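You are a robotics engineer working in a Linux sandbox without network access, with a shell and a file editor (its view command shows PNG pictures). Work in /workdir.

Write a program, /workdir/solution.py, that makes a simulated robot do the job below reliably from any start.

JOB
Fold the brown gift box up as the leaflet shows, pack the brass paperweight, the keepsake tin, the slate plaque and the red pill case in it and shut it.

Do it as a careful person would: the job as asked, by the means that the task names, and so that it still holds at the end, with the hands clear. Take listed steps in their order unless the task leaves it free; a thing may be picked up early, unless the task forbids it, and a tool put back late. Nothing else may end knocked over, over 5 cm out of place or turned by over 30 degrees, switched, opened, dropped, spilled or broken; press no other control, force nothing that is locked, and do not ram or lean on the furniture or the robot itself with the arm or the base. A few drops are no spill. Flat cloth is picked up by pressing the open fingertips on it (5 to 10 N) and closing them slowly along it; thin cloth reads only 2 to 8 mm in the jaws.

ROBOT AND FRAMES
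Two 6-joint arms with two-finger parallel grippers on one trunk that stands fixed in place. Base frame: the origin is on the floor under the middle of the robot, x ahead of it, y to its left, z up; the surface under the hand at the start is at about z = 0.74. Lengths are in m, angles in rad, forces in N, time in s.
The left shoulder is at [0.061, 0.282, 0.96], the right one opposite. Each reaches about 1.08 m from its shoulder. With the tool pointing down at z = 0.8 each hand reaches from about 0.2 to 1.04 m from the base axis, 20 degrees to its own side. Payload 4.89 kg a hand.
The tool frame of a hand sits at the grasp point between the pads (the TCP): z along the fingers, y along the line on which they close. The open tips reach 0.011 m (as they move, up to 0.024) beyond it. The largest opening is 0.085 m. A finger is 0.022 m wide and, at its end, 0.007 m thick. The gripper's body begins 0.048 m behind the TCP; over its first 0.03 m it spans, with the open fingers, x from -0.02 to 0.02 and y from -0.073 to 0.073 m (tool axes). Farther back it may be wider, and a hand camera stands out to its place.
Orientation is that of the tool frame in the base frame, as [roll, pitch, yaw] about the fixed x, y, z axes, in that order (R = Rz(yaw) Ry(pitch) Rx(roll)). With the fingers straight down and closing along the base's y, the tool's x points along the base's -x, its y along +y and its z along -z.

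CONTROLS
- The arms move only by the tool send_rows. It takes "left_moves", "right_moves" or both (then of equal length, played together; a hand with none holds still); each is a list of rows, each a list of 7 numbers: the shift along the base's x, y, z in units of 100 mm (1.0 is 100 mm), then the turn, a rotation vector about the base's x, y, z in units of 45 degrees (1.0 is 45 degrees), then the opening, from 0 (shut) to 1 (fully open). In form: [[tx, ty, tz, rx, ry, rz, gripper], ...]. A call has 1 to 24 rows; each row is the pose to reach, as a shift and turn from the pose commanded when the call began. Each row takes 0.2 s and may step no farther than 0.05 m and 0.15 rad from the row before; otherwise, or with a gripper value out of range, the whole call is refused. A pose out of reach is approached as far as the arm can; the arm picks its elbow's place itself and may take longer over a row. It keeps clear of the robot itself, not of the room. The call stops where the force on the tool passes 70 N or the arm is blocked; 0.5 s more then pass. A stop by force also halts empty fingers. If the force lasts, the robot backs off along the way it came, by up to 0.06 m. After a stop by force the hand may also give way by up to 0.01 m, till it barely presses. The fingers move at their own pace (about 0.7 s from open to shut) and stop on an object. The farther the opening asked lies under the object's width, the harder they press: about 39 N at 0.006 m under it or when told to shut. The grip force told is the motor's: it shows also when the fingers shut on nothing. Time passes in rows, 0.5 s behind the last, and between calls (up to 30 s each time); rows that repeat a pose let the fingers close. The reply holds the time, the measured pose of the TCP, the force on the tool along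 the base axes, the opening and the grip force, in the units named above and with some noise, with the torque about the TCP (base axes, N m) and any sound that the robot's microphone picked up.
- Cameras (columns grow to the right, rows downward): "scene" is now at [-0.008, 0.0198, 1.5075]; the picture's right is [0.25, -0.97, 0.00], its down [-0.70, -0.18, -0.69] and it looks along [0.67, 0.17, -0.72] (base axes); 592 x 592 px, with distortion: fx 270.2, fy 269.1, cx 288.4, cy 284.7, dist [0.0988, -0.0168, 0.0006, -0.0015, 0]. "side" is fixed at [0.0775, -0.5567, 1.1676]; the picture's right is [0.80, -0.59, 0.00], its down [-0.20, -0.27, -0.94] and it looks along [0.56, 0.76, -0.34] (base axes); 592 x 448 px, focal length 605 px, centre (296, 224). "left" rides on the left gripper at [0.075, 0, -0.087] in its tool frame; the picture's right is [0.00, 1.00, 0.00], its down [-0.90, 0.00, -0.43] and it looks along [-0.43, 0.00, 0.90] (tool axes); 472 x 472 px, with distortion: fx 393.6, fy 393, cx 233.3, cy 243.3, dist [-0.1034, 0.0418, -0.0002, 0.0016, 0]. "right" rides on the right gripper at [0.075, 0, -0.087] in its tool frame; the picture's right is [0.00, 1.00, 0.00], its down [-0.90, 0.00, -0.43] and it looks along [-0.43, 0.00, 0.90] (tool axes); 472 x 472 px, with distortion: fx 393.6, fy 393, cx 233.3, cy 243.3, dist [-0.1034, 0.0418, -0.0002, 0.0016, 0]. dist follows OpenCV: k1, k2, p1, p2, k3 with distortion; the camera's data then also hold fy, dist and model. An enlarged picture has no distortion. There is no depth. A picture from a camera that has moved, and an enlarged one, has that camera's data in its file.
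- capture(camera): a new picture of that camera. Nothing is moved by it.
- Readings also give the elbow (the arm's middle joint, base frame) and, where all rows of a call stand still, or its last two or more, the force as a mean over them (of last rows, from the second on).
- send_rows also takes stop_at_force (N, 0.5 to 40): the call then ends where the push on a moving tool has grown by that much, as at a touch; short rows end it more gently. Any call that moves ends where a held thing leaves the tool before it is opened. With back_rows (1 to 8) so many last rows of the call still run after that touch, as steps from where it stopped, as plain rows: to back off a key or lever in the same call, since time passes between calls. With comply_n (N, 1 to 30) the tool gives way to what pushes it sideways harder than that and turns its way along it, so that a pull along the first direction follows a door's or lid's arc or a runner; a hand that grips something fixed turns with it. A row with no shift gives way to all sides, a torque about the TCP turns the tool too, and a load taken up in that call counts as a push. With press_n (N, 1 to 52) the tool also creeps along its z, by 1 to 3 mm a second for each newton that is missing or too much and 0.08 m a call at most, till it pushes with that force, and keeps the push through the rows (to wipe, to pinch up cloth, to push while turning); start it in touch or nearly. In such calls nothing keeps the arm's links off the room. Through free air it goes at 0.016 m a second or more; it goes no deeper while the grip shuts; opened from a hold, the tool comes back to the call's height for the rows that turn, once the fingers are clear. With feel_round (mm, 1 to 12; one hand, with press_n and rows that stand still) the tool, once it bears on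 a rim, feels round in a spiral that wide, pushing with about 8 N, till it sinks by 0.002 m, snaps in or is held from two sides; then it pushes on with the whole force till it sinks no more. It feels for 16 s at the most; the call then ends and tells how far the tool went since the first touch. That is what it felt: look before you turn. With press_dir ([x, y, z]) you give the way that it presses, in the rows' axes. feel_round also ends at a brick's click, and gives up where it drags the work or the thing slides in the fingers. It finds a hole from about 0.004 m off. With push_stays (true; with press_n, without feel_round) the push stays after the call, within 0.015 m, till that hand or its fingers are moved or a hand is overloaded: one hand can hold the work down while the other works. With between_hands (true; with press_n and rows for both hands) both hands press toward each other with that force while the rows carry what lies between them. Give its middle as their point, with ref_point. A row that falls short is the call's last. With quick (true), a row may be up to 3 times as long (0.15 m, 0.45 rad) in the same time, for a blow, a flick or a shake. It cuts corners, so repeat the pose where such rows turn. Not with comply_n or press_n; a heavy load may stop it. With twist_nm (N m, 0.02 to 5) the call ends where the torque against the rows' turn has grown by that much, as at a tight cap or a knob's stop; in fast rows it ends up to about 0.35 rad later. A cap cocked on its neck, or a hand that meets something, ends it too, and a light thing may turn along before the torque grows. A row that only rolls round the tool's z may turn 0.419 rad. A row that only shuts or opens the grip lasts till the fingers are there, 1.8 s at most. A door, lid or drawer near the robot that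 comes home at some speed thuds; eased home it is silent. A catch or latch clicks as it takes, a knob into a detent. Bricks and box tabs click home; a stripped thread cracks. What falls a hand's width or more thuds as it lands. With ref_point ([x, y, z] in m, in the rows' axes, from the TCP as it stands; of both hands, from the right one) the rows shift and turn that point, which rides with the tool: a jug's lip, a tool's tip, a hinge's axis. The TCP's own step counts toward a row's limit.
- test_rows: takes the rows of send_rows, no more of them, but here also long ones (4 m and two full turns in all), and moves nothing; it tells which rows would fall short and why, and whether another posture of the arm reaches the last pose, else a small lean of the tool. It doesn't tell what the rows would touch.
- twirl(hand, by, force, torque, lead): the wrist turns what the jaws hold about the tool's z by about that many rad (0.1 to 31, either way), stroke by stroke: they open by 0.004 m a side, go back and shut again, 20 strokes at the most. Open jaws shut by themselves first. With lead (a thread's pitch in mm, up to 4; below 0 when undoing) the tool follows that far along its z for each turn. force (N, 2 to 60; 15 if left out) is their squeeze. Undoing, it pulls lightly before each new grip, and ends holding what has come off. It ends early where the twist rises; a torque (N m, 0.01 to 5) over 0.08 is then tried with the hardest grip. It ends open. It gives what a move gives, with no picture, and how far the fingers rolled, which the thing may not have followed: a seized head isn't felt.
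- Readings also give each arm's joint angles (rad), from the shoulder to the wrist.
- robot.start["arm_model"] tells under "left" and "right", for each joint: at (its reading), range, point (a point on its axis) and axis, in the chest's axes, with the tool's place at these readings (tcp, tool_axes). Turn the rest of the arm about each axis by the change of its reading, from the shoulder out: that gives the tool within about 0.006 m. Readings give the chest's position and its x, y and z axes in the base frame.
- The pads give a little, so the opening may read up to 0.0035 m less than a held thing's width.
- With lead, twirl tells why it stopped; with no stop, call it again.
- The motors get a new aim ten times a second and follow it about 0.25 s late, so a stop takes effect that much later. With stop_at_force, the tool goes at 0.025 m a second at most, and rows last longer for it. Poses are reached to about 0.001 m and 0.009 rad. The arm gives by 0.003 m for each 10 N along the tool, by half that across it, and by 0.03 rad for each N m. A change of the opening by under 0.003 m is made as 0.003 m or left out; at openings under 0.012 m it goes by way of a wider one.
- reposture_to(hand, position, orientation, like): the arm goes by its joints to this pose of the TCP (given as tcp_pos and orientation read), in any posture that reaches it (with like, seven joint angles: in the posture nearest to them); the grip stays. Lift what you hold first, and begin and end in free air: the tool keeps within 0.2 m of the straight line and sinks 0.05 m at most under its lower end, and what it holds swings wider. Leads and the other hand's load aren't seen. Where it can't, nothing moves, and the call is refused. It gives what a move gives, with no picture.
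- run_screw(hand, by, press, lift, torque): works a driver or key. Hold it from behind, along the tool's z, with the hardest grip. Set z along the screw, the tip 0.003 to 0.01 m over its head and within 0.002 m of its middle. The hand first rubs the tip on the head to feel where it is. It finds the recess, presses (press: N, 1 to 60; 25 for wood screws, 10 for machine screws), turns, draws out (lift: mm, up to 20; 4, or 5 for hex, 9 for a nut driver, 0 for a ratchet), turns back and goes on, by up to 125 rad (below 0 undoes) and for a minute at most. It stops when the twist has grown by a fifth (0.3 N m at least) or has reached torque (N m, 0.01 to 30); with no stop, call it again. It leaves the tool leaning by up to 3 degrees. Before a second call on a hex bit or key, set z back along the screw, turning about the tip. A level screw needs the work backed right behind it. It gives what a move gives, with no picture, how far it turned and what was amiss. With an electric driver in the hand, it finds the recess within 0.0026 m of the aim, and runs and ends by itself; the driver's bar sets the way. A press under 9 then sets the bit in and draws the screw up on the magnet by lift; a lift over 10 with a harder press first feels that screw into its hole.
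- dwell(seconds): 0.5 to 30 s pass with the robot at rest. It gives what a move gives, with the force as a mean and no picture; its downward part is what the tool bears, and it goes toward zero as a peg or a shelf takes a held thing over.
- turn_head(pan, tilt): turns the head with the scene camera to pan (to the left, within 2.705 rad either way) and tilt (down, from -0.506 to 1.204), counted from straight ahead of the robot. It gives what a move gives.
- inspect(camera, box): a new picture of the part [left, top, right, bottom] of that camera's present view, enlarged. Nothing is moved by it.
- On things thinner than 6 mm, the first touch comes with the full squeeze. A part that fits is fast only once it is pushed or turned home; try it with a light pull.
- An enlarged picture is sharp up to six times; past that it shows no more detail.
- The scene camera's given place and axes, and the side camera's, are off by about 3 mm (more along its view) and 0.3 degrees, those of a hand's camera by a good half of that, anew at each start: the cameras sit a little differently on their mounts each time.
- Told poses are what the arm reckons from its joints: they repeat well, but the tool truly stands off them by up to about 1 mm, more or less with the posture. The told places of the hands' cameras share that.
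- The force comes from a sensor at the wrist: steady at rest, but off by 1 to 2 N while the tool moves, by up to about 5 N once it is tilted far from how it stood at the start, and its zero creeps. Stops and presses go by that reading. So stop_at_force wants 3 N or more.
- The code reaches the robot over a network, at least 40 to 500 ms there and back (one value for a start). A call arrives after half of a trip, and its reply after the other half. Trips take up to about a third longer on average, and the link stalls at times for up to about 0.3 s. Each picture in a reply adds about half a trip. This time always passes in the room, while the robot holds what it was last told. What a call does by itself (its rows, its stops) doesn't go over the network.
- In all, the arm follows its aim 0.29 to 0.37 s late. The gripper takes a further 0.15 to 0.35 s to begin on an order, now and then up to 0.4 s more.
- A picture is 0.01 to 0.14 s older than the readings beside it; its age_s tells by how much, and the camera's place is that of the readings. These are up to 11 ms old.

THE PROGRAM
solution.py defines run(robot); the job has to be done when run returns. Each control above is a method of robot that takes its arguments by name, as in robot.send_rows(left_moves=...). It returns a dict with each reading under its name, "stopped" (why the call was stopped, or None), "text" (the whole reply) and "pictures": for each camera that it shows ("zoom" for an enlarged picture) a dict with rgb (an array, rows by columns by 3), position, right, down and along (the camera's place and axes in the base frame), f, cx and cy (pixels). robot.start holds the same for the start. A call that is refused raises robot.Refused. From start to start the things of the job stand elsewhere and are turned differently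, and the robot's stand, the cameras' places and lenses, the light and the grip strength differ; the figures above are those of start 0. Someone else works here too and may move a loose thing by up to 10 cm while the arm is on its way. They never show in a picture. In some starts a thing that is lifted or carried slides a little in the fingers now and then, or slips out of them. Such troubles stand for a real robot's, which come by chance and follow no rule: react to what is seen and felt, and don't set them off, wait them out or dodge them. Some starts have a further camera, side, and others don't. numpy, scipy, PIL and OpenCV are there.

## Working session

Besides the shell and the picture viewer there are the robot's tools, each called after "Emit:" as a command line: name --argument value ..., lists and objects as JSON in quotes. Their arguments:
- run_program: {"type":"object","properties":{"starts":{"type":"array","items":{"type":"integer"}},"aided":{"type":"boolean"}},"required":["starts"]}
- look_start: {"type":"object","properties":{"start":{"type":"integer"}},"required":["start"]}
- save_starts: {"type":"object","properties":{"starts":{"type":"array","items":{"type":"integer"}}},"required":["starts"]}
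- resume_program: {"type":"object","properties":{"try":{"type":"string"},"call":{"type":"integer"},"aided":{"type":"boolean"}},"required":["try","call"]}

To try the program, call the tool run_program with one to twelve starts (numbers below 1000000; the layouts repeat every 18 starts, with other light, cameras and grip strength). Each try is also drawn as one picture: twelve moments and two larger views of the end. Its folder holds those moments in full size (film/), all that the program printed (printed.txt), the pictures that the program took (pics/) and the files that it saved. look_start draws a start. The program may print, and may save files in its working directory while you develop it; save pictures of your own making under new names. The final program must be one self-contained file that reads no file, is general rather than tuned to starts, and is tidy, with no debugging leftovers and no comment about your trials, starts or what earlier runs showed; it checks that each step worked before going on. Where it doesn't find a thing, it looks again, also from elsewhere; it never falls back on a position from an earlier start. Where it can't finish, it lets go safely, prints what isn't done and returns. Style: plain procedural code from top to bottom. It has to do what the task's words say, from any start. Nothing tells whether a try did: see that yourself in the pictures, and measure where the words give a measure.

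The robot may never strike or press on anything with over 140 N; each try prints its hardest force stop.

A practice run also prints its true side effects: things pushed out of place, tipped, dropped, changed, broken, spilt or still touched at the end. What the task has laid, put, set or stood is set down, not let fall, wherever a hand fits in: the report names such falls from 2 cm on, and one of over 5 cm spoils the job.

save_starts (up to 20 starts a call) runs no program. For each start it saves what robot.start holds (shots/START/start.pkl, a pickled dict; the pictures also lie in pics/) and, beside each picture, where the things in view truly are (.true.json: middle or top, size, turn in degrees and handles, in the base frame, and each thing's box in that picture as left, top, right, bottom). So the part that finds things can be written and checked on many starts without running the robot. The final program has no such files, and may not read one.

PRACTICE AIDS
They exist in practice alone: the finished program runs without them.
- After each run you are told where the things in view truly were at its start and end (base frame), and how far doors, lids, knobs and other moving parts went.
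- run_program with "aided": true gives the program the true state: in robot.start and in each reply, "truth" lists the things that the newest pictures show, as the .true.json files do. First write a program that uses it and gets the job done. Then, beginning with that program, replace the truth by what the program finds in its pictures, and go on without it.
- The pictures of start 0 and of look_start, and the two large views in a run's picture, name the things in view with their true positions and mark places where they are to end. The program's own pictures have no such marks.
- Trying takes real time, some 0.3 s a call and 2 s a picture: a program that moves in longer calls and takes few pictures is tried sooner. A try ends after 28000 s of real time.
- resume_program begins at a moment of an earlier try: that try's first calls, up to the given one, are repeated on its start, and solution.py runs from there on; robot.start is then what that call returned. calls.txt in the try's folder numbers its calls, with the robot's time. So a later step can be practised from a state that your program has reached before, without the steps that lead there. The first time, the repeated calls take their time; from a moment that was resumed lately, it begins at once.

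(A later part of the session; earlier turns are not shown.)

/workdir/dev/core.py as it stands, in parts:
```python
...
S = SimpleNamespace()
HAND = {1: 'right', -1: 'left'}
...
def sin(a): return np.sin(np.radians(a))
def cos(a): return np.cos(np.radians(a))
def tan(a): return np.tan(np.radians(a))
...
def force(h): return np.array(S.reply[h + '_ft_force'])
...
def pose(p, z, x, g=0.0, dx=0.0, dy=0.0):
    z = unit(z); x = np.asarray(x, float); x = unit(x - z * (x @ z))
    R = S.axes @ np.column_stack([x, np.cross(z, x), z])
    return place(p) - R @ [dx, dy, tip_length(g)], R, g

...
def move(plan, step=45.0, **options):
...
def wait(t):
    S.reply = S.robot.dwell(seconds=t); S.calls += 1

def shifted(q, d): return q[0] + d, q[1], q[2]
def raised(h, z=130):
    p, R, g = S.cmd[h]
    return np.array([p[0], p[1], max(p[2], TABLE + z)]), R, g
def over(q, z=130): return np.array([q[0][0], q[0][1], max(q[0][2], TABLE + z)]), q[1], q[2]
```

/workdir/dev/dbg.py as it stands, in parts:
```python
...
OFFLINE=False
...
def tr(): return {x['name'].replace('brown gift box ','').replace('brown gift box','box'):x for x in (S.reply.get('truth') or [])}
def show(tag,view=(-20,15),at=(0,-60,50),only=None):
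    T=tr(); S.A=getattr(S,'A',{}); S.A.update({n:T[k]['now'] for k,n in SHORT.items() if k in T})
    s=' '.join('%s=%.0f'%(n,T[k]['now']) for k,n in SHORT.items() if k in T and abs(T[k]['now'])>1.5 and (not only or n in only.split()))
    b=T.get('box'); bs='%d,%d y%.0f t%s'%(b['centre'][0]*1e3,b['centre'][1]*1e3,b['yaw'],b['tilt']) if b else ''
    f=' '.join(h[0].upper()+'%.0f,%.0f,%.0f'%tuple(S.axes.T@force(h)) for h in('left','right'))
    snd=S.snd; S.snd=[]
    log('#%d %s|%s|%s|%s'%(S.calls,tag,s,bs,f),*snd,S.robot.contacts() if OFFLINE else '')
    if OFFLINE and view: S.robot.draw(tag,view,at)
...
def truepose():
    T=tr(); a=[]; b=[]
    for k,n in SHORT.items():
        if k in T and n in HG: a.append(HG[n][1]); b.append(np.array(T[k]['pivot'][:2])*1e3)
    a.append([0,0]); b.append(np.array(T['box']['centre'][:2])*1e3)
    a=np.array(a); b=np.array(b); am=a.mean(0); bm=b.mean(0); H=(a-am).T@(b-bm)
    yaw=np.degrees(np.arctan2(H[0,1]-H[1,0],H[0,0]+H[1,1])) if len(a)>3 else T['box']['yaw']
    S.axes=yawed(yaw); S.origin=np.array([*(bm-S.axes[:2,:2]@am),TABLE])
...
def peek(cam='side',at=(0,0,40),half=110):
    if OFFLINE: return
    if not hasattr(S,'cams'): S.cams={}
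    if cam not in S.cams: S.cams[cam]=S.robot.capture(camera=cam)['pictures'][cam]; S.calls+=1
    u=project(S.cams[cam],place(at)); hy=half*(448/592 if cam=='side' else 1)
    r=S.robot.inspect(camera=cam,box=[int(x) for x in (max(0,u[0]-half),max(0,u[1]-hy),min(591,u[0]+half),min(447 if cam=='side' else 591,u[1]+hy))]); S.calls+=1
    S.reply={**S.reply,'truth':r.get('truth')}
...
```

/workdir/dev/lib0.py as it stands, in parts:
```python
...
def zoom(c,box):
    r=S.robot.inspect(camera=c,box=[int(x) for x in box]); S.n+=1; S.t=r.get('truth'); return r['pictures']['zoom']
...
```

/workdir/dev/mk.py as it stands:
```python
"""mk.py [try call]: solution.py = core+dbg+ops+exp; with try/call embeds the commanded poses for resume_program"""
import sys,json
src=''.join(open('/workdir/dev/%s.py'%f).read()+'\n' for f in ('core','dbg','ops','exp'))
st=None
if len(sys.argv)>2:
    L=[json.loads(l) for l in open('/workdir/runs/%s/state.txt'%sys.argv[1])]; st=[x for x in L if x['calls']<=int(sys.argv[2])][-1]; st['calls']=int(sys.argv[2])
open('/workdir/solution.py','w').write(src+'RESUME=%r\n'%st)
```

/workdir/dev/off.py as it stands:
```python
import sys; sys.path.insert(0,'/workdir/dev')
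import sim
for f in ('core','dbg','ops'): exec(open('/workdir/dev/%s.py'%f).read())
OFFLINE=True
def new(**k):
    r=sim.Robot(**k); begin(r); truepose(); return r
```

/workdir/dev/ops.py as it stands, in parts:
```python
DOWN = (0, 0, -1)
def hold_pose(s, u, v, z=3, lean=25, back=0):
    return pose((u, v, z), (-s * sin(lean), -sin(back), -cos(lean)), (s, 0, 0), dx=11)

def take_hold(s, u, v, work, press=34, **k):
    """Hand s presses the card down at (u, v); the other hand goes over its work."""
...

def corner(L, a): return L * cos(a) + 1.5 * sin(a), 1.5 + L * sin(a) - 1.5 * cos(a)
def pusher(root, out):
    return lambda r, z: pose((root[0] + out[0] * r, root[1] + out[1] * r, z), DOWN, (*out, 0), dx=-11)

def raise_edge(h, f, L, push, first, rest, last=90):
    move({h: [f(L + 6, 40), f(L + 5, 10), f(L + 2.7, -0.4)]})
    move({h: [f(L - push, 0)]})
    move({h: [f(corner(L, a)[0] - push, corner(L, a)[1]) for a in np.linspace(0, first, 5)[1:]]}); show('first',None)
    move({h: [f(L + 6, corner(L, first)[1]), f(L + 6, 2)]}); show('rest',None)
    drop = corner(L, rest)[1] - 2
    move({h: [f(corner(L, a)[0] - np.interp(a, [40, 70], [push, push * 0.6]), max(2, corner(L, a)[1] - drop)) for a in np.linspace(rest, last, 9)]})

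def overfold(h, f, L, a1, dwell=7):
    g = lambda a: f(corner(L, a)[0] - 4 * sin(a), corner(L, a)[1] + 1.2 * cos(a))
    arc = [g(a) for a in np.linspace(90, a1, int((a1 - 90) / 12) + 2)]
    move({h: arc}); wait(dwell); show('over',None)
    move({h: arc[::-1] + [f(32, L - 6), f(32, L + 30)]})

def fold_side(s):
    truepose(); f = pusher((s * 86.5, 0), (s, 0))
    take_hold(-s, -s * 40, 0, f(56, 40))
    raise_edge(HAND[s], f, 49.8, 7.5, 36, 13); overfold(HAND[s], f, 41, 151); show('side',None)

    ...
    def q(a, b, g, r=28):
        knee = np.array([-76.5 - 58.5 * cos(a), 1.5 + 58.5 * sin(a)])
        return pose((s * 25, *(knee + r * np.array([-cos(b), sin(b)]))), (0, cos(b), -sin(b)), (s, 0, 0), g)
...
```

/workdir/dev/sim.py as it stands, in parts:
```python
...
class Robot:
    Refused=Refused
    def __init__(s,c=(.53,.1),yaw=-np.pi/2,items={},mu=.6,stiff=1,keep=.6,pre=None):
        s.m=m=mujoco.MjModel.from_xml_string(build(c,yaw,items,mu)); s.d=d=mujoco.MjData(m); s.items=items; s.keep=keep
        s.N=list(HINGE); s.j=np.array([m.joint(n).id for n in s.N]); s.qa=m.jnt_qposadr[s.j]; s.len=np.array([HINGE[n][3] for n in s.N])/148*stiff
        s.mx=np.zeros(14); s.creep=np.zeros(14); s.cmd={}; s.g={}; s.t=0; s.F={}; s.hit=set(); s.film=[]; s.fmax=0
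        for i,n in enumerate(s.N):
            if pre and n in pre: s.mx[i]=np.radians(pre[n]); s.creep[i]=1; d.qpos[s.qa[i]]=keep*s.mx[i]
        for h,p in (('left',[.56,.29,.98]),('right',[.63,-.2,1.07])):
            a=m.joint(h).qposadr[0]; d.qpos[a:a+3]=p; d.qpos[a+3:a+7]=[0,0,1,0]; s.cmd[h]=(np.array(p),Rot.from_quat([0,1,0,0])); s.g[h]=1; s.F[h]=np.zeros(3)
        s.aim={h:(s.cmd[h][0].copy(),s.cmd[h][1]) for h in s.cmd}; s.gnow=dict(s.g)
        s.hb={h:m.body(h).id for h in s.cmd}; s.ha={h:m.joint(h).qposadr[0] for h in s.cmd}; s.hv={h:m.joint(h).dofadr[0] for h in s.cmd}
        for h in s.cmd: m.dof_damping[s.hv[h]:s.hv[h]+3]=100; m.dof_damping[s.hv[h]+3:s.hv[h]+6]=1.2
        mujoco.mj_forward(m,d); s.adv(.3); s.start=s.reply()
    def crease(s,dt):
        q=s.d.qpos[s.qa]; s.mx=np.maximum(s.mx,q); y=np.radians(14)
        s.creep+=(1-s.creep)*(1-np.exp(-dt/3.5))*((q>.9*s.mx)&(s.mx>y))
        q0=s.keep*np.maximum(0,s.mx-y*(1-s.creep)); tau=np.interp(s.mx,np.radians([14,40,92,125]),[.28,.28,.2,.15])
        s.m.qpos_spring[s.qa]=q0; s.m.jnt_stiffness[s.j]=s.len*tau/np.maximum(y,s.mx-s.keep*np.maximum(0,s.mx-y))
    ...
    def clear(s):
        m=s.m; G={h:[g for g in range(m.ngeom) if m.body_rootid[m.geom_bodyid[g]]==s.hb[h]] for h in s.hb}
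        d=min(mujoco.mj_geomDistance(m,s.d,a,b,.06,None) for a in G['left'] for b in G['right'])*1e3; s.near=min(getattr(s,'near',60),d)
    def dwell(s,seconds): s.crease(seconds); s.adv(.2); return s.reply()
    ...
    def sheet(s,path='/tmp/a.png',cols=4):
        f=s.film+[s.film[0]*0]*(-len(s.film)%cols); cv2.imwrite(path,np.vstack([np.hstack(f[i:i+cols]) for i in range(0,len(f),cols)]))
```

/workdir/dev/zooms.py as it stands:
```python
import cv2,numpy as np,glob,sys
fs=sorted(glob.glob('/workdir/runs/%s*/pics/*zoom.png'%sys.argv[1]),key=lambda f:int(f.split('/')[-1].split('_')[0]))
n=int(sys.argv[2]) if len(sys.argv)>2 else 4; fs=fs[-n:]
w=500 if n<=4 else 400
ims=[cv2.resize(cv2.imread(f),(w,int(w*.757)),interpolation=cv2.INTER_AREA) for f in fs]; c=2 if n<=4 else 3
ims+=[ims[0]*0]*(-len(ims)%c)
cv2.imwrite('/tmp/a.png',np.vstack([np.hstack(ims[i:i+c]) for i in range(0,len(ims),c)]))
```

Emit:
resume_program --try "024_start2" --call 91 --aided true

```text
start 2: the program ran to its end; ended at 225 s after 10 calls; force stops 0; side effects: none; picture: runs/025_start2/film.png
truly, at the start (base frame, m): brown gift box middle [0.534, 0.083, 0.741], turned -95.0 degrees; brass paperweight middle [0.603, -0.203, 0.748], turned 76.0 degrees; brown gift box inside top [0.536, 0.082, 0.743], turned -95.0 degrees; keepsake tin middle [0.497, -0.188, 0.749], turned -98.0 degrees; slate plaque middle [0.695, -0.197, 0.748], turned -159.0 degrees; red pill case middle [0.77, -0.308, 0.748], turned -66.0 degrees; brown gift box left back ear middle [0.644, 0.186, 0.741], turned to 0.0 degrees (shut 90.0, open 0.0); brown gift box left lid wing middle [0.744, 0.167, 0.741], turned to 0.0 degrees (shut 90.0, open 0.0); brown gift box back wall middle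 [0.636, 0.074, 0.741], turned to -0.0 degrees (shut 90.0, open 0.0); brown gift box lid middle [0.732, 0.066, 0.741], turned to 0.0 degrees (shut 90.0, open 0.0); blue column middle [0.598, -0.51, 0.767], turned -90.0 degrees; brown gift box left side middle [0.543, 0.194, 0.741], turned to -0.0 degrees (shut 90.0, open 0.0); brown gift box lid flap middle [0.825, 0.059, 0.741], turned to 0.0 degrees (shut 90.0, open 0.0); gold star middle [0.488, -0.53, 0.77], turned -90.0 degrees; brown gift box right lid wing middle [0.727, -0.035, 0.741], turned to 0.0 degrees (shut 90.0, open 0.0); brown gift box right back ear middle [0.626, -0.037, 0.741], turned to 0.0 degrees (shut 90.0, open 0.0)
truly, at the end (base frame, m): brown gift box middle [0.536, 0.083, 0.742], turned -94.0 degrees; brass paperweight middle [0.603, -0.203, 0.748], turned 76.0 degrees; brown gift box inside top [0.538, 0.083, 0.743], turned -94.0 degrees; keepsake tin middle [0.497, -0.188, 0.749], turned -98.0 degrees; slate plaque middle [0.695, -0.197, 0.748], turned -159.0 degrees; red pill case middle [0.77, -0.308, 0.748], turned -66.0 degrees; brown gift box front wall middle [0.459, 0.089, 0.767], turned to 89.4 degrees (shut 90.0, open 0.0); brown gift box inner wall middle [0.467, 0.088, 0.767], turned to 89.2 degrees (shut 90.0, open 0.0); brown gift box wall top middle [0.463, 0.089, 0.793], turned to 90.0 degrees (shut 90.0, open 0.0); brown gift box right front ear middle [0.459, 0.031, 0.767], turned to 89.6 degrees (shut 90.0, open 0.0); brown gift box right side middle [0.53, -0.003, 0.767], turned to 89.4 degrees (shut 90.0, open 0.0); brown gift box left side middle [0.543, 0.17, 0.767], turned to 89.4 degrees (shut 90.0, open 0.0); brown gift box right back ear middle [0.607, 0.019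, 0.767], turned to 85.2 degrees (shut 90.0, open 0.0); brown gift box left back ear middle [0.616, 0.136, 0.767], turned to 84.2 degrees (shut 90.0, open 0.0); brown gift box back wall middle [0.638, 0.075, 0.742], turned to -0.0 degrees (shut 90.0, open 0.0); brown gift box lid middle [0.735, 0.068, 0.741], turned to 0.0 degrees (shut 90.0, open 0.0)
truly, parts that move: brown gift box left back ear turns from 90 (shut) to 0 (open) degrees: 0 at the start, 0 to 84.3 on the way, 84.2 at the end; brown gift box left lid wing turns from 90 (shut) to 0 (open) degrees: 0 at the start, 0 to 0 on the way, 0 at the end; brown gift box back wall turns from 90 (shut) to 0 (open) degrees: -0 at the start, -0.1 to -0 on the way, -0 at the end; brown gift box lid turns from 90 (shut) to 0 (open) degrees: 0 at the start, 0 to 0.1 on the way, 0 at the end; brown gift box left side turns from 90 (shut) to 0 (open) degrees: -0 at the start, -0 to 89.4 on the way, 89.4 at the end; brown gift box lid flap turns from 90 (shut) to 0 (open) degrees: 0 at the start, 0 to 0 on the way, 0 at the end; brown gift box right lid wing turns from 90 (shut) to 0 (open) degrees: 0 at the start, 0 to 0 on the way, 0 at the end; brown gift box right back ear turns from 90 (shut) to 0 (open) degrees: 0 at the start, 0 to 85.3 on the way, 85.2 at the end
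```

```bash
cd /workdir; cut -c1-250 runs/025_start2/log.txt
```

```text
#92 shut|F=90 T=71 I=109 RS=88 LS=88|534,87 y-91 t0|L-3,0,26 R1,-3,0 
10.5 20.1
#93 wait|F=90 T=72 I=109 RS=88 LS=88|534,87 y-91 t0|L-3,0,25 R1,-3,0 
#94 press|F=90 T=74 I=107 RS=88 LS=88|534,87 y-91 t0|L-3,-2,34 R1,-2,-0 
#95 press|F=90 T=81 I=99 RS=89 LS=89|534,87 y-91 t0|L-3,-1,38 R1,-2,-0 heard: click, click 
#96 press|F=90 T=86 I=95 RS=89 LS=89|534,87 y-91 t0|L-2,-2,46 R1,-1,0 
#97 press|F=90 T=91 I=90 RS=89 LS=89|534,87 y-92 t0|L-2,-1,52 R1,-2,0 
#98 off|F=90 T=92 I=89 RS=89 LS=89|537,83 y-94 t0|L-0,-1,0 R0,0,0 
#99 open|F=89 T=90 I=89 RS=89 LS=89|536,83 y-94 t0|L-0,-1,-0 R0,-0,0 
```

```bash
cd /workdir
tail -3 runs/025_start2/calls.txt; ls runs/00[2-4]*/pics | head -30
```

```text
99 224.2 s send_rows
100 224.4 s capture
101 224.7 s inspect
runs/002_start0/pics:
000_left.json
000_left.png
000_right.json
000_right.png
000_scene.json
000_scene.png
000_side.json
000_side.png
001_zoom.json
001_zoom.png
002_zoom.json
002_zoom.png
003_zoom.json
003_zoom.png
004_zoom.json
004_zoom.png
005_zoom.json
005_zoom.png
007_left.json
007_left.png

runs/003_start0/pics:
000_left.json
000_left.png
000_right.json
000_right.png
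000_scene.json
000_scene.png
000_side.json
```

```bash
cd /workdir; python3 -c "
import cv2,numpy as np,glob
fs=sorted(glob.glob('runs/002_start0/pics/*zoom.png')); print(fs)
ims=[cv2.resize(cv2.imread(f),(200,170)) for f in fs]; cv2.imwrite('/tmp/a.png',np.hstack(ims))"
```

```text
['runs/002_start0/pics/001_zoom.png', 'runs/002_start0/pics/002_zoom.png', 'runs/002_start0/pics/003_zoom.png', 'runs/002_start0/pics/004_zoom.png', 'runs/002_start0/pics/005_zoom.png']
```

View /tmp/a.png

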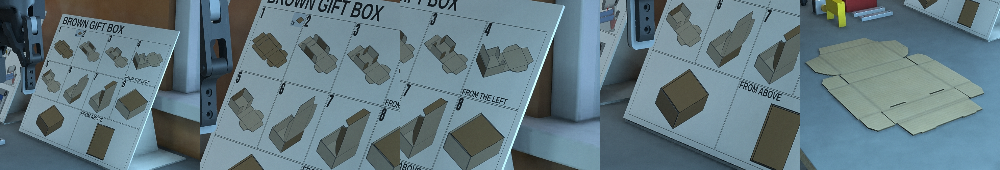

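```bash
cd /workdir
python3 - <<'E'
s=open('/workdir/dev/sim.py').read()
s=s.replace("keep=.6,pre=None):","keep=.6,pre=None,latch=False):")
s=s.replace("        for i,n in enumerate(s.N):\n            if pre and","        if latch: pre={**dict(F=150,T=150,I=150,RS=149,LS=149,rf=150,lf=150,rb=141,lb=141),**(pre or {})}; s.len*=[12 if n in('F','T','I','RS','LS') else 1 for n in s.N]\n        for i,n in enumerate(s.N):\n            if pre and")
open('/workdir/dev/sim.py','w').write(s)
s=open('/workdir/dev/ops.py').read()
s+='''
def swung(s, a, g, lean, r=0):
    """Hand s on its side wall, the body of the box being swung up by a about the back crease."""
    v, z = -86 - r * sin(lean), 22 + r * cos(lean)
    return pose((s * 86.5, 76.5 + v * cos(a) + z * sin(a), 1.5 - v * sin(a) + z * cos(a)), (0, sin(lean - a), -cos(lean - a)), (0, -1, 0), g)

def swing_up(s, last=84):
    h = HAND[s]; V=dict(view=(0,10),at=(0,80,70),only='B L RS LS rb lb')
    truepose(); take_hold(-s, -s * 40, 205, swung(s, 0, 30, 35, 50))
    move({h: [swung(s, 0, 30, 35, 50), swung(s, 0, 30, 35)]}); move({h: [swung(s, 0, 0, 35)]}); show('grip',**V)
    move({h: [swung(s, a, 0, 35) for a in np.linspace(0, last, 12)]}); show('up',**V)
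    move({h: [swung(s, a, 0, 35) for a in np.linspace(last, 42, 6)]})
    move({h: [swung(s, 42, 30, 35)]}); move({h: [swung(s, 42, 30, 35, 60)]}); show('rest',**V)

def fold_flap(s):
    h = HAND[s]; f = pusher((s * 25, 270), (0, 1)); V=dict(view=(0,10),at=(0,200,60),only='B L FL')
    move({h: [raised(h, 200), over(f(48, 40), 200)]})
    raise_edge(h, f, 42.5, 7.5, 38, 13); overfold(h, f, 34, 175); show('flap',**V)

def fold_wing(s):
    h = HAND[s]; f = pusher((s * 82, 214), (s, 0)); V=dict(view=(90,10),at=(0,200,60),only='B L FL rw lw')
    move({h: [raised(h), over(f(48, 40))]})
    raise_edge(h, f, 41.8, 7.5, 38, 13); overfold(h, f, 34, 163); show('wing',**V)

def swing_down(s):
    h, o = HAND[s], HAND[-s]; V=dict(view=(0,10),at=(0,80,70),only='B L FL rw lw')
    move({h: [raised(h, 200), over(swung(s, 42, 30, 35, 60), 200), swung(s, 42, 30, 35, 60), swung(s, 42, 30, 35)]}); move({h: [swung(s, 42, 0, 35)]}); show('grip',**V)
    move({o: [raised(o, 100)]}); p, R, g = S.cmd[o]; move({o: [(p + S.axes @ [-s * 150, 0, 80], R, g)]})
    move({h: [swung(s, a, 0, 35) for a in np.linspace(42, -2, 7)]}); show('down',**V)
    move({h: [swung(s, -2, 30, 35)]}); move({h: [swung(s, 0, 30, 35, 60)]}); show('rest',**V)

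def lid_point(s, b, l, r, out=1.5):
    """The pushing finger on the outside of the lid, r from the lid's crease."""
    a = b + l
    v, z = 76.5 + 51.8 * cos(b) + r * cos(a) + out * sin(a), 1.5 + 51.8 * sin(b) + r * sin(a) - out * cos(a)
    return v, z

def shut_lid(s):
    h, o = HAND[s], HAND[-s]; V=dict(view=(0,10),at=(0,40,90),only='B L FL rw lw RS LS')
    truepose(); f = pusher((s * 30, 0), (0, 1))
    take_hold(-s, -s * 60, -73, over(f(270, 200), 230), z=54.8, press=24)
    move({h: [f(270, 70)]})
    edge = lambda b: (lid_point(s, b, 0, 142)[0], lid_point(s, b, 0, 142)[1] - 22)
    move({h: [f(*edge(b)) for b in np.linspace(30, 90, 8)]}); show('up',**V)
    for l in (20,45):
        move({h: [f(*lid_point(s, 90, x, 120)) for x in (l-15,l-7,l)]}); show('lid',**V)
    move({o: [raised(o, 90)]}); p, R, g = S.cmd[o]; move({o: [(p + S.axes @ [-s * 120, -60, 40], R, g)]})
    for l in (55,65,72,80,86,90,93,96):
        move({h: [f(*lid_point(s, 90, l, 120))]}); show('lid',**V)
        if force(h)[2] > 30: break
    wait(2); move({h: [f(-42, 100)]}); show('shut',**V)
'''
open('/workdir/dev/ops.py','w').write(s)
E
cat > /tmp/t.py <<'E'
exec(open('/workdir/dev/off.py').read())
r=new(latch=True)
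swing_up(1); fold_flap(1); fold_wing(1); take_hold(1,40,205,hold_pose(-1,-40,205)); fold_wing(-1); swing_down(-1); shut_lid(1); r.sheet(cols=5)
E
python3 /tmp/t.py | cut -c1-190
```

```text
#6 grip|RS=90 LS=89 rb=85 lb=85|529,99 y-90 t0|L-0,2,28 R0,0,0 RS-f.r0:26 L-f.l0:28
#7 up|B=81 RS=90 LS=89 rb=90 lb=90 L=2|597,99 y-90 t83|L-0,2,28 R1,-3,4 RS-f.r0:26 L-f.l0:28
#10 rest|B=42 RS=89 LS=89 rb=88 lb=88|549,99 y-90 t42|L-0,1,28 R0,0,0 L-f.l0:28
#14 first|F=90 T=90 I=90 B=42 RS=89 LS=89 rf=90 lf=90 rb=88 lb=88|546,102 y-91 t42|L-0,-4,28 R0,0,0 L-f.l0:28
#15 rest|F=90 T=90 I=90 B=42 RS=89 LS=89 rf=90 lf=90 rb=88 lb=88|546,103 y-91 t42|L-0,-4,28 R0,0,0 L-f.l0:28
#18 over|F=90 T=90 I=90 B=42 RS=89 LS=89 rf=90 lf=90 rb=88 lb=88|545,105 y-92 t42|L-0,-4,28 R0,0,0 L-f.l0:28 NEAR 31
#19 flap|B=42|545,106 y-92 t42|L-0,-3,28 R0,0,0 L-f.l0:28 NEAR 0
#23 first|F=90 T=90 I=90 B=42 RS=89 LS=89 rf=90 lf=90 rb=87 lb=87 rw=38|545,107 y-92 t42|L-5,-1,28 R12,1,2 L-f.l0:28 f.r0-rw:11
#24 rest|F=90 T=90 I=90 B=42 RS=89 LS=89 rf=90 lf=90 rb=87 lb=87 rw=17|545,107 y-92 t42|L-4,-1,28 R0,0,0 L-f.l0:28
#27 over|F=90 T=90 I=90 B=42 RS=89 LS=89 rf=90 lf=90 rb=87 lb=87 rw=162|545,107 y-92 t42|L-3,-1,28 R-0,1,4 L-f.l0:28 f.r0-rw:3
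#28 wing|B=42 rw=103|545,107 y-92 t42|L-2,-1,28 R0,0,0 L-f.l0:28
#36 first|F=90 T=90 I=90 B=42 RS=89 LS=89 rf=90 lf=90 rb=87 lb=87 rw=97 lw=39|545,104 y-92 t42|L-13,-0,4 R7,1,28 L-f.r0:28 f.l0-lw:13 NEAR 0
#37 rest|F=90 T=90 I=90 B=42 RS=89 LS=89 rf=90 lf=90 rb=87 lb=87 rw=97 lw=18|545,105 y-92 t42|L0,0,0 R6,1,28 L-f.r0:28
#40 over|F=90 T=90 I=90 B=42 RS=89 LS=89 rf=90 lf=90 rb=87 lb=87 rw=97 lw=163|545,105 y-92 t42|L-1,-1,3 R4,1,28 L-f.r0:28 f.l0-lw:3
#41 wing|B=42 rw=97 lw=104|545,105 y-92 t42|L0,0,0 R3,0,28 L-f.r0:28
#43 grip|B=43 rw=97 lw=98|545,102 y-91 t43|L-5,-2,2 R3,-0,28 LS-f.l0:27 L-f.r0:28
#46 down|B=42 rw=97 lw=98|528,99 y-90 t0|L0,2,10 R0,0,0 LS-f.l0:27
#48 rest|B=42 rw=97 lw=98|528,99 y-90 t0|L0,0,0 R0,0,0 
#54 up|B=84 RS=89 LS=89 L=7 rw=97 lw=98|528,99 y-90 t3|L-0,-4,19 R0,1,-0 F-rf:2 F-lf:2 T-f.l0:19 FL-f.rL:1
#55 lid|B=90 RS=89 LS=89 L=16 rw=97 lw=98|528,99 y-90 t3|L-0,-3,19 R0,2,1 F-rf:2 B-rb:4 F-lf:2 B-lb:4 T-f.l0:19 L-f.r0:3
#56 lid|B=90 RS=89 LS=89 L=41 FL=-4 rw=97 lw=98|524,96 y-93 t2|L-1,-3,19 R3,5,4 F-rf:1 B-rb:2 F-lf:1 B-lb:2 T-f.l0:22 L-f.r0:7 FL-left:3
#59 lid|B=90 RS=89 LS=89 L=49 rw=97 lw=98|513,97 y-95 t0|L0,0,0 R-0,1,2 B-rb:1 B-lb:1 L-f.r0:2
#60 lid|B=90 RS=89 LS=89 L=60 rw=97 lw=98|513,96 y-95 t0|L0,0,0 R-1,1,2 B-rb:1 B-lb:1 L-f.r0:2
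#61 lid|B=90 RS=89 LS=89 L=69 rw=97 lw=98|513,96 y-95 t0|L0,0,0 R-1,0,2 L-f.r0:2
#62 lid|B=90 RS=89 LS=89 L=78 rw=97 lw=98|513,96 y-95 t0|L0,0,0 R-1,0,2 L-f.r0:2
#63 lid|B=90 RS=89 LS=89 L=85 rw=97 lw=98|513,96 y-95 t0|L0,0,0 R-1,0,2 L-f.r0:2
#64 lid|B=90 RS=89 LS=89 L=89 rw=97 lw=98|513,96 y-95 t0|L0,0,0 R-1,-0,5 F-rf:1 F-lf:1 FL-T:2 L-f.r0:5
#65 lid|B=89 RS=89 LS=89 L=90 FL=-3 rw=97 lw=98|513,96 y-95 t0|L0,0,0 R-1,0,22 F-rf:1 F-lf:1 FL-T:14 L-f.r0:22
#66 lid|B=89 RS=89 LS=89 L=90 FL=-5 rw=97 lw=98|513,96 y-95 t0|L0,0,0 R-1,0,40 F-rf:2 I-rf:1 F-lf:2 FL-T:26 L-f.r0:40
#68 shut|B=78 RS=89 LS=89 L=75 rw=97 lw=98|493,98 y-99 t0|L0,0,0 R0,-0,1 rb-rw:1 lb-lw:1 L-f.r0:1
```

View /tmp/a.png

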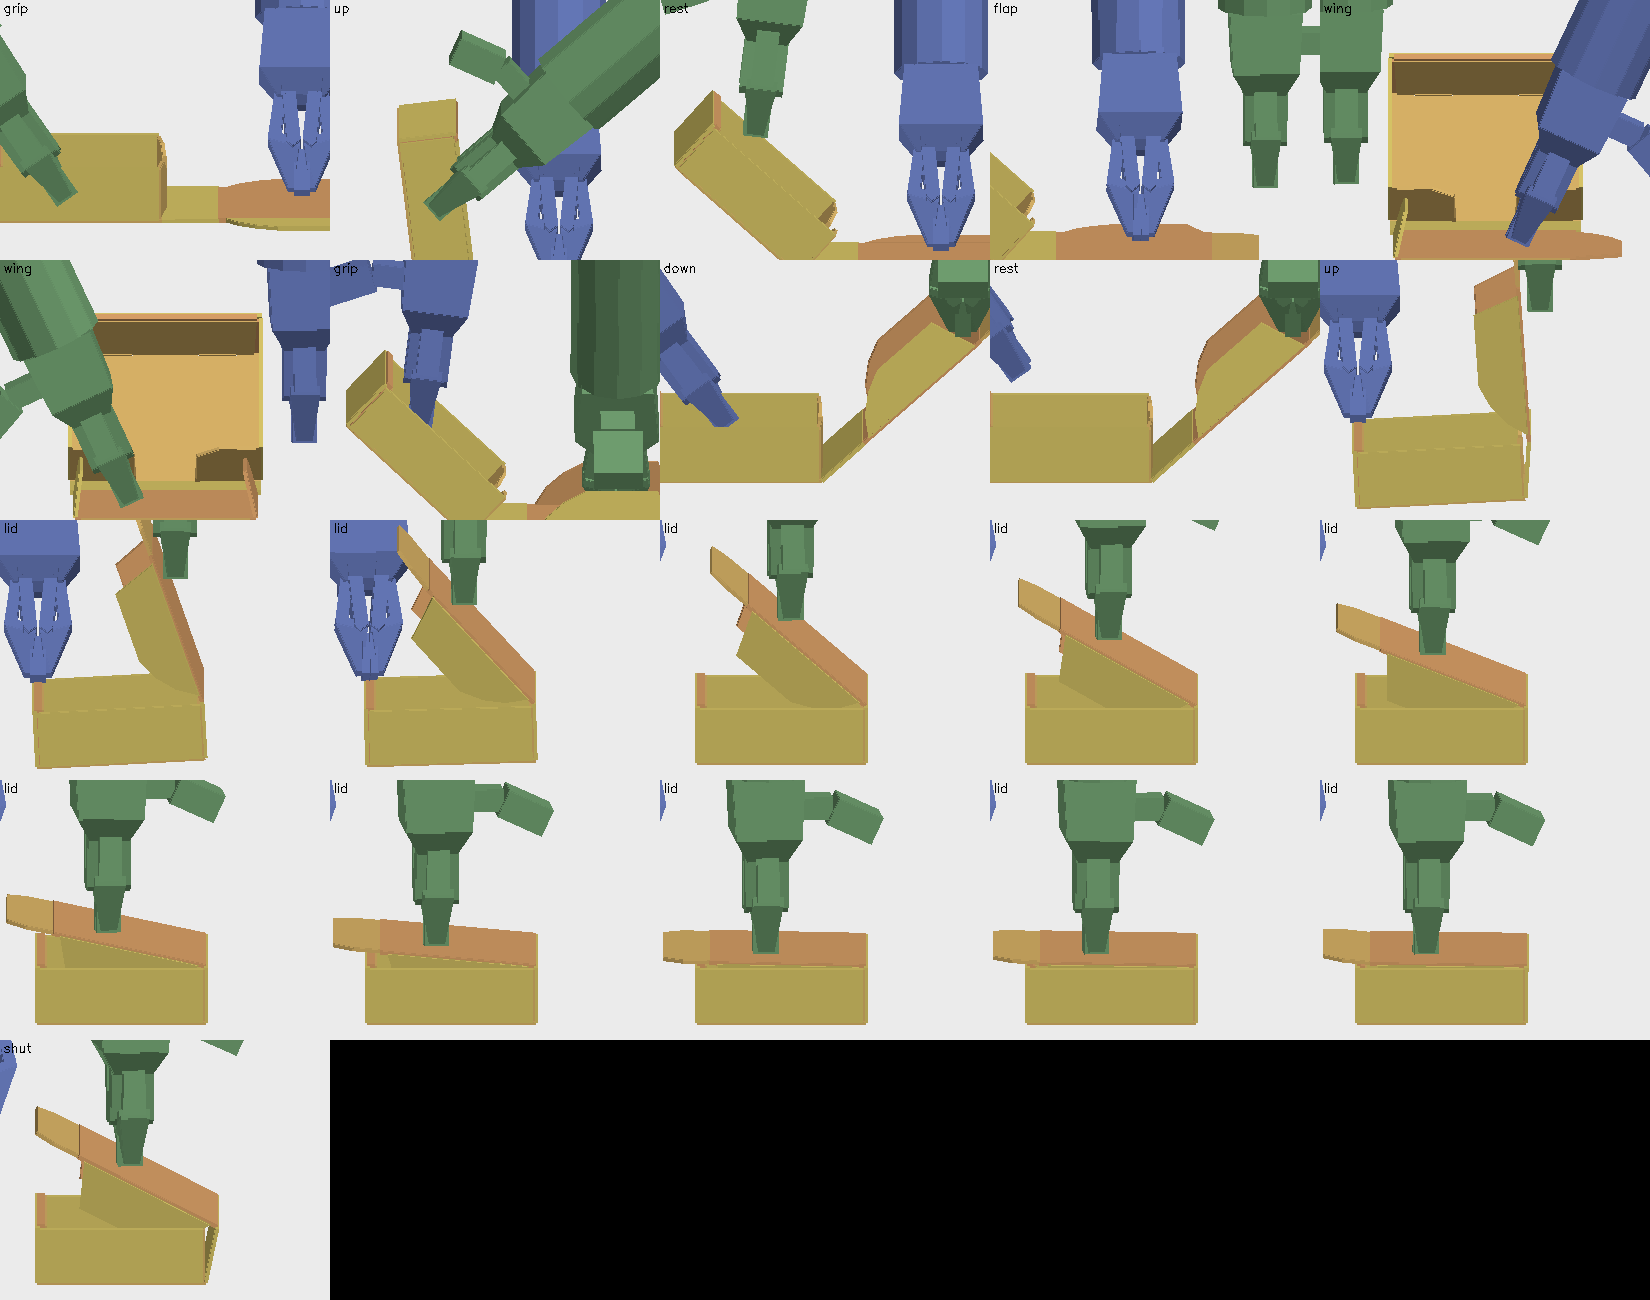

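```bash
cd /workdir; python3 - <<'E'
s=open('/workdir/dev/ops.py').read()
i=s.index('def hold_pose'); j=s.index('def corner')
s=s[:i]+'''def leaning(s, u, v, z=3, lean=25):
    """Hand s shut, the edge of its fingertips at (u, v, z), leaning out to its own side."""
    return pose((u, v, z), (-s * sin(lean), 0, -cos(lean)), (s, 0, 0), dx=11)

def park(s, z=200):
    h = HAND[s]
    move({h: [raised(h, z), pose((s * 270, 0, z), DOWN, (s, 0, 0), S.cmd[h][2])]})

def take_hold(s, q, press=34, z=130):
    """Hand s presses the card down with the pose q."""
    h = HAND[s]
    move({h: [raised(h, z), over(q, z), shifted(q, [0, 0, 30]), shifted(q, [0, 0, 6])]})
    move({h: [shifted(q, np.array([-0.09, 0, -0.36]) * press * (0.7 if OFFLINE else 1) - [0, 0, 1])]}, step=5)

'''+s[j:]
s=s.replace("take_hold(-s, -s * 40, 0, f(56, 40))","park(s); take_hold(-s, leaning(-s, -s * 40, 0)); move({HAND[s]: [over(f(56, 40))]})")
s=s.replace("truepose(); take_hold(-s, -s * 40, 205, swung(s, 0, 30, 35, 50))","truepose(); take_hold(-s, leaning(-s, -s * 40, 205))")
s=s.replace("move({h: [swung(s, 0, 30, 35, 50), swung(s, 0, 30, 35)]})","move({h: [raised(h), over(swung(s, 0, 30, 35, 50)), swung(s, 0, 30, 35, 50), swung(s, 0, 30, 35)]})")
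s=s.replace("move({h: [swung(s, 42, 30, 35, 60)]}); show('rest',**V)","move({h: [swung(s, 42, 30, 35, 60)]}); park(s); show('rest',**V)")
s=s.replace("""f = pusher((s * 25, 270), (0, 1)); V=dict(view=(0,10),at=(0,200,60),only='B L FL')
""","""f = pusher((0, 270), (0, 1)); V=dict(view=(0,10),at=(0,200,60),only='B L FL')
    take_hold(-s, pose((0, 205, 3), (s * tan(18), tan(28), -1), (0, -1, 0), dx=11))
""")
s=s.replace("overfold(h, f, 34, 175); show('flap',**V)","overfold(h, f, 34, 175); park(s); show('flap',**V)")
s=s.replace("""    move({h: [raised(h), over(f(48, 40))]})
""","""    park(s); take_hold(-s, leaning(-s, -s * 35, 205)); move({h: [raised(h), over(f(48, 40))]})
""").replace("pusher((s * 82, 214), (s, 0))","pusher((s * 82, 207), (s, 0))")
s=s.replace("move({o: [raised(o, 100)]}); p, R, g = S.cmd[o]; move({o: [(p + S.axes @ [-s * 150, 0, 80], R, g)]})","park(-s)")
s=s.replace("move({h: [swung(s, 0, 30, 35, 60)]}); show('rest',**V)","move({h: [swung(s, 0, 30, 35, 60)]}); park(s); show('rest',**V)")
s=s.replace("""    take_hold(-s, -s * 60, -73, over(f(270, 200), 230), z=54.8, press=24)
    move({h: [f(270, 70)]})
""","""    q = lambda g, r=0: pose((-s * (35 + r * sin(40)), -73.2, 33 + r * cos(40)), (s * sin(40), 0, -cos(40)), (-s, 0, 0), g)
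    move({o: [over(q(36, 50)), q(36, 50), q(36)], h: [pose((s * 200, 280, 220), DOWN, (0, 1, 0)), f(280, 220)]}); move({o: [q(0)], h: [f(270, 70)]})
""")
s=s.replace("move({o: [raised(o, 90)]}); p, R, g = S.cmd[o]; move({o: [(p + S.axes @ [-s * 120, -60, 40], R, g)]})","move({o: [q(26)]}); move({o: [q(26, 90), q(26, 200)]}); show('left', **V)")
s=s.replace("wait(2); move({h: [f(-42, 100)]}); show('shut',**V)","wait(2); move({h: [f(-42, 70)]}); show('off',**V); move({h: [f(-42, 200)]}); show('shut',**V)")
s=s.replace("only='B L FL rw lw RS LS'","only='B L FL rw lw'")
open('/workdir/dev/ops.py','w').write(s)
s=open('/workdir/dev/dbg.py').read()
s=s.replace("if k in T and abs(T[k]['now'])>1.5 and (not only or n in only.split()))","if k in T and abs(T[k]['now'])>1.5 and (n in only.split() if only else abs(T[k]['now']-old.get(n,0))>1.5))")
s=s.replace("S.A=getattr(S,'A',{}); S.A.update","S.A=getattr(S,'A',{}); old=dict(S.A); S.A.update")
s=s.replace("""    T=tr(); a=[]; b=[]
""","""    T=tr(); a=[]; b=[]
    if 'box' not in T or T['box']['tilt']>3: return
""")
open('/workdir/dev/dbg.py','w').write(s)
E
cat > /tmp/t.py <<'E'
exec(open('/workdir/dev/off.py').read())
r=new(latch=True)
swing_up(1); fold_flap(1); fold_wing(1); fold_wing(-1); swing_down(-1); shut_lid(1); r.sheet(cols=5)
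E
python3 /tmp/t.py | cut -c1-190
```

```text
#4 grip|RS=90 LS=89 rb=85 lb=85|529,99 y-90 t0|L-0,2,28 R0,0,0 RS-f.r0:26 L-f.l0:28
#5 up|B=81 RS=90 LS=89 rb=90 lb=90 L=2|597,99 y-90 t83|L-0,2,28 R1,-3,3 RS-f.r0:26 L-f.l0:28
#9 rest|B=42 RS=89 LS=89 rb=88 lb=88|549,99 y-90 t42|L-0,1,28 R0,0,0 L-f.l0:28
#15 first|FL=7|547,99 y-90 t42|L-0,-3,33 R0,0,0 L-f.l0:33
#16 rest||547,99 y-90 t42|L-0,-2,33 R0,0,0 L-f.l0:33
#19 over|FL=174|546,100 y-90 t42|L-0,-2,33 R0,-2,5 L-f.l0:33 FL-f.r0:4 NEAR 0
#21 flap|B=42 FL=105|546,100 y-90 t42|L0,-0,33 R0,0,0 L-f.l0:33 NEAR 0
#28 first|rw=38|546,101 y-90 t42|L-5,1,28 R12,0,2 L-f.l0:28 f.r0-rw:11
#29 rest|rw=17|546,101 y-90 t42|L-4,1,28 R0,0,0 L-f.l0:28
#32 over|rw=162|546,101 y-90 t42|L-3,0,28 R-1,-0,4 L-f.l0:28 f.r0-rw:4
#33 wing|B=42 FL=104 rw=103|546,101 y-90 t42|L-2,0,28 R0,0,0 L-f.l0:28
#40 first|rw=97 lw=40|545,99 y-90 t42|L-13,0,4 R7,1,28 L-f.r0:28 f.l0-lw:14
#41 rest|lw=18|545,99 y-90 t42|L0,0,0 R6,1,28 L-f.r0:28
#44 over|lw=163|545,99 y-90 t42|L-1,-0,3 R4,0,28 L-f.r0:28 f.l0-lw:3
#45 wing|B=42 FL=104 rw=97 lw=104|545,99 y-90 t42|L0,0,0 R3,0,28 L-f.r0:28
#47 grip|B=42 FL=104 rw=97 lw=98|545,99 y-90 t42|L1,0,-0 R1,0,28 LS-f.l0:26 L-f.r0:28
#49 down|B=42 FL=104 rw=97 lw=98|527,99 y-90 t0|L0,3,14 R0,0,0 LS-f.l0:27
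#52 rest|B=42 FL=104 rw=97 lw=98|527,99 y-90 t0|L0,0,0 R0,0,0 
#55 up|B=84 L=7 FL=104 rw=97 lw=98|527,99 y-90 t1|L0,-1,0 R-0,1,0 F-rf:1 F-lf:2 F-f.l0:38 I-f.l0:37 L-f.r0:1
#56 lid|B=90 L=18 FL=104 rw=97 lw=98|526,99 y-91 t1|L1,-3,1 R-1,2,1 F-rf:2 B-rb:4 F-lf:3 B-lb:4 F-f.l0:39 I-f.l0:36 L-f.r0:3
#57 lid|B=90 L=44 FL=104 rw=97 lw=98|526,99 y-90 t1|L0,-2,1 R-0,2,1 F-rf:2 B-rb:4 F-lf:2 B-lb:4 F-f.l0:40 I-f.l0:37 L-f.r0:2
#59 left|B=90 L=42 FL=104 rw=97 lw=97|522,99 y-93 t0|L0,0,0 R0,1,2 B-rb:1 B-lb:1 L-f.r0:2
#60 lid|B=90 L=53 FL=104 rw=97 lw=97|521,98 y-93 t0|L0,0,0 R-0,1,2 B-rb:1 B-lb:1 L-f.r0:2
#61 lid|B=90 L=63 FL=104 rw=97 lw=97|521,98 y-93 t0|L0,0,0 R-0,1,2 B-rb:1 B-lb:1 L-f.r0:2
#62 lid|B=90 L=70 FL=104 rw=97 lw=97|521,98 y-93 t0|L0,0,0 R-1,0,2 L-f.r0:2
#63 lid|B=90 L=79 FL=104 rw=97 lw=97|521,98 y-93 t0|L0,0,0 R-1,0,2 L-f.r0:2
#64 lid|B=90 L=85 FL=104 rw=97 lw=97|521,98 y-93 t0|L0,0,0 R-1,0,2 L-f.r0:2
#65 lid|B=90 L=90 FL=104 rw=97 lw=97|521,98 y-93 t0|L0,0,0 R-1,0,2 L-f.r0:1
#66 lid|B=90 L=94 FL=104 rw=97 lw=97|521,98 y-93 t0|L0,0,0 R-1,0,2 L-f.r0:2
#67 lid|B=90 L=94 FL=105 rw=97 lw=97|521,98 y-93 t0|L0,0,0 R-0,-2,18 FL-box:10 B-rb:1 B-lb:1 L-f.r0:18
#69 off|B=85 L=87 FL=105 rw=97 lw=97|518,98 y-94 t0|L0,0,0 R-0,0,1 L-f.r0:1
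#70 shut|B=57 L=61 FL=104 rw=97 lw=98|472,100 y-105 t0|L0,0,0 R0,0,0 
```

```bash
cd /workdir; sed -i 's/pose((0, 205, 3), (s \* tan(18)/pose((0, 188, 3), (s * tan(18)/' dev/ops.py; python3 /tmp/t.py | cut -c1-190 | grep -E "NEAR|FL=[0-9]+\||flap"
cat > dev/exp.py <<'E'
def main():
    park(1)
    swing_up(1); peek(at=(0,120,50)); fold_flap(1); fold_wing(1); fold_wing(-1); peek(at=(0,120,50)); swing_down(-1); peek(at=(0,80,60)); shut_lid(1); peek(at=(0,0,50))
E
python3 dev/mk.py 025_start2 101
```

```text
#15 first|FL=10|547,99 y-90 t42|L-0,-3,33 R0,0,0 L-f.l0:33
#19 over|FL=174|547,99 y-90 t42|L-0,-1,33 R0,-2,5 L-f.l0:33 FL-f.r0:4 NEAR 0
#21 flap|B=42 FL=105|547,99 y-90 t42|L0,-0,33 R0,0,0 L-f.l0:33 NEAR 0
```

```bash
cd /workdir; cat > /tmp/t2.py <<'E'
exec(open('/workdir/dev/off.py').read())
import mujoco
r=new(latch=True,pre=dict(FL=175))
take_hold(-1, pose((0, 188, 3), (tan(18), tan(28), -1), (0, -1, 0), dx=11))
f = pusher((0, 270), (0, 1)); move({'right':[over(f(-38,60)),f(-38,60)]})
m=r.m; G={h:[g for g in range(m.ngeom) if m.body_rootid[m.geom_bodyid[g]]==r.hb[h]] for h in r.hb}
print(sorted((round(mujoco.mj_geomDistance(m,r.d,a,b,.06,None)*1e3),i,j) for i,a in enumerate(G['left']) for j,b in enumerate(G['right']))[:8])
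E
python3 /tmp/t2.py
```

```text
[(0, 0, 11), (37, 8, 9), (38, 8, 5), (40, 4, 9), (41, 8, 10), (42, 10, 5), (42, 10, 9), (43, 4, 5)]
```

```bash
cd /workdir; sed -i "s/d=min(mujoco.mj_geomDistance(m,s.d,a,b,.06,None) for a in G\['left'\] for b in G\['right'\])\*1e3/d=min(mujoco.mj_geomDistance(m,s.d,a,b,.06,None) or 1 for a in G['left'] for b in G['right'])*1e3/" dev/sim.py
```

```text
(no output)
```

Emit:
resume_program --try "025_start2" --call 101 --aided true

```text
start 2: the program ran to its end; ended at 261 s after 16 calls; force stops 0; side effects: gift box lid is still touched; picture: runs/026_start2/film.png
truly, at the start (base frame, m): brown gift box middle [0.534, 0.083, 0.741], turned -95.0 degrees; brass paperweight middle [0.603, -0.203, 0.748], turned 76.0 degrees; brown gift box inside top [0.536, 0.082, 0.743], turned -95.0 degrees; keepsake tin middle [0.497, -0.188, 0.749], turned -98.0 degrees; slate plaque middle [0.695, -0.197, 0.748], turned -159.0 degrees; red pill case middle [0.77, -0.308, 0.748], turned -66.0 degrees; brown gift box left back ear middle [0.644, 0.186, 0.741], turned to 0.0 degrees (shut 90.0, open 0.0); brown gift box left lid wing middle [0.744, 0.167, 0.741], turned to 0.0 degrees (shut 90.0, open 0.0); brown gift box back wall middle [0.636, 0.074, 0.741], turned to -0.0 degrees (shut 90.0, open 0.0); brown gift box lid middle [0.732, 0.066, 0.741], turned to 0.0 degrees (shut 90.0, open 0.0); blue column middle [0.598, -0.51, 0.767], turned -90.0 degrees; brown gift box left side middle [0.543, 0.194, 0.741], turned to -0.0 degrees (shut 90.0, open 0.0); brown gift box lid flap middle [0.825, 0.059, 0.741], turned to 0.0 degrees (shut 90.0, open 0.0); gold star middle [0.488, -0.53, 0.77], turned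 -90.0 degrees; brown gift box right lid wing middle [0.727, -0.035, 0.741], turned to 0.0 degrees (shut 90.0, open 0.0); brown gift box right back ear middle [0.626, -0.037, 0.741], turned to 0.0 degrees (shut 90.0, open 0.0)
truly, at the end (base frame, m): brown gift box middle [0.545, 0.082, 0.778], turned -94.0 degrees; brass paperweight middle [0.603, -0.203, 0.748], turned 76.0 degrees; brown gift box inside top [0.547, 0.082, 0.778], turned -94.0 degrees; keepsake tin middle [0.497, -0.188, 0.749], turned -98.0 degrees; slate plaque middle [0.695, -0.197, 0.748], turned -159.0 degrees; red pill case middle [0.77, -0.308, 0.748], turned -66.0 degrees; brown gift box lid middle [0.735, 0.068, 0.741], turned to 0.0 degrees (shut 90.0, open 0.0); brown gift box back wall middle [0.638, 0.075, 0.741], turned to 28.4 degrees (shut 90.0, open 0.0); brown gift box left lid wing middle [0.745, 0.169, 0.742], turned to 0.1 degrees (shut 90.0, open 0.0); brown gift box lid flap middle [0.827, 0.062, 0.741], turned to 0.0 degrees (shut 90.0, open 0.0); brown gift box left back ear middle [0.628, 0.135, 0.764], turned to 84.1 degrees (shut 90.0, open 0.0); brown gift box right lid wing middle [0.73, -0.033, 0.742], turned to 0.1 degrees (shut 90.0, open 0.0); brown gift box right back ear middle [0.619, 0.019, 0.764], turned to 85.0 degrees (shut 90.0, open 0.0); brown gift box left side middle [0.564, 0.168, 0.8], turned to 89.4 degrees (shut 90.0, open 0.0); brown gift box right side middle [0.551, -0.005, 0.8], turned to 89.8 degrees (shut 90.0, open 0.0); brown gift box wall top middle [0.505, 0.085, 0.858], turned to 90.0 degrees (shut 90.0, open 0.0)
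truly, parts that move: brown gift box left back ear turns from 90 (shut) to 0 (open) degrees: 0 at the start, 0 to 89.1 on the way, 84.1 at the end; brown gift box left lid wing turns from 90 (shut) to 0 (open) degrees: 0 at the start, 0 to 0.1 on the way, 0.1 at the end; brown gift box back wall turns from 90 (shut) to 0 (open) degrees: -0 at the start, -0.2 to 41.6 on the way, 28.4 at the end; brown gift box lid turns from 90 (shut) to 0 (open) degrees: 0 at the start, -0.1 to 0.6 on the way, 0 at the end; brown gift box left side turns from 90 (shut) to 0 (open) degrees: -0 at the start, -0 to 89.4 on the way, 89.4 at the end; brown gift box lid flap turns from 90 (shut) to 0 (open) degrees: 0 at the start, 0 to 0 on the way, 0 at the end; brown gift box right lid wing turns from 90 (shut) to 0 (open) degrees: 0 at the start, 0 to 0.1 on the way, 0.1 at the end; brown gift box right back ear turns from 90 (shut) to 0 (open) degrees: 0 at the start, 0 to 89.2 on the way, 85 at the end
```

```bash
cd /workdir; cut -c1-250 runs/026_start2/log.txt; python3 dev/zooms.py 026 4
```

```text
#106 grip|RS=90 rb=85|536,83 y-94 t0|L-0,-3,26 R3,2,0 
#107 up|RS=90 rb=89 lb=89|603,78 y-94 t83|L0,-3,26 R-0,-2,3 
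#111 rest|B=28 RS=90 LS=89 rb=85 lb=84|545,82 y-94 t28|L-0,-3,26 R-0,0,0 
  !! 116 None right hand out of reach, approached as far as the arm can: row 12 (row 12: joint 3 at its end (1 is at the shoulder); short by 0.039 m and 0.14 rad)
#116 abort||545,82 y-94 t28|L-2,1,23 R0,-0,0 
```

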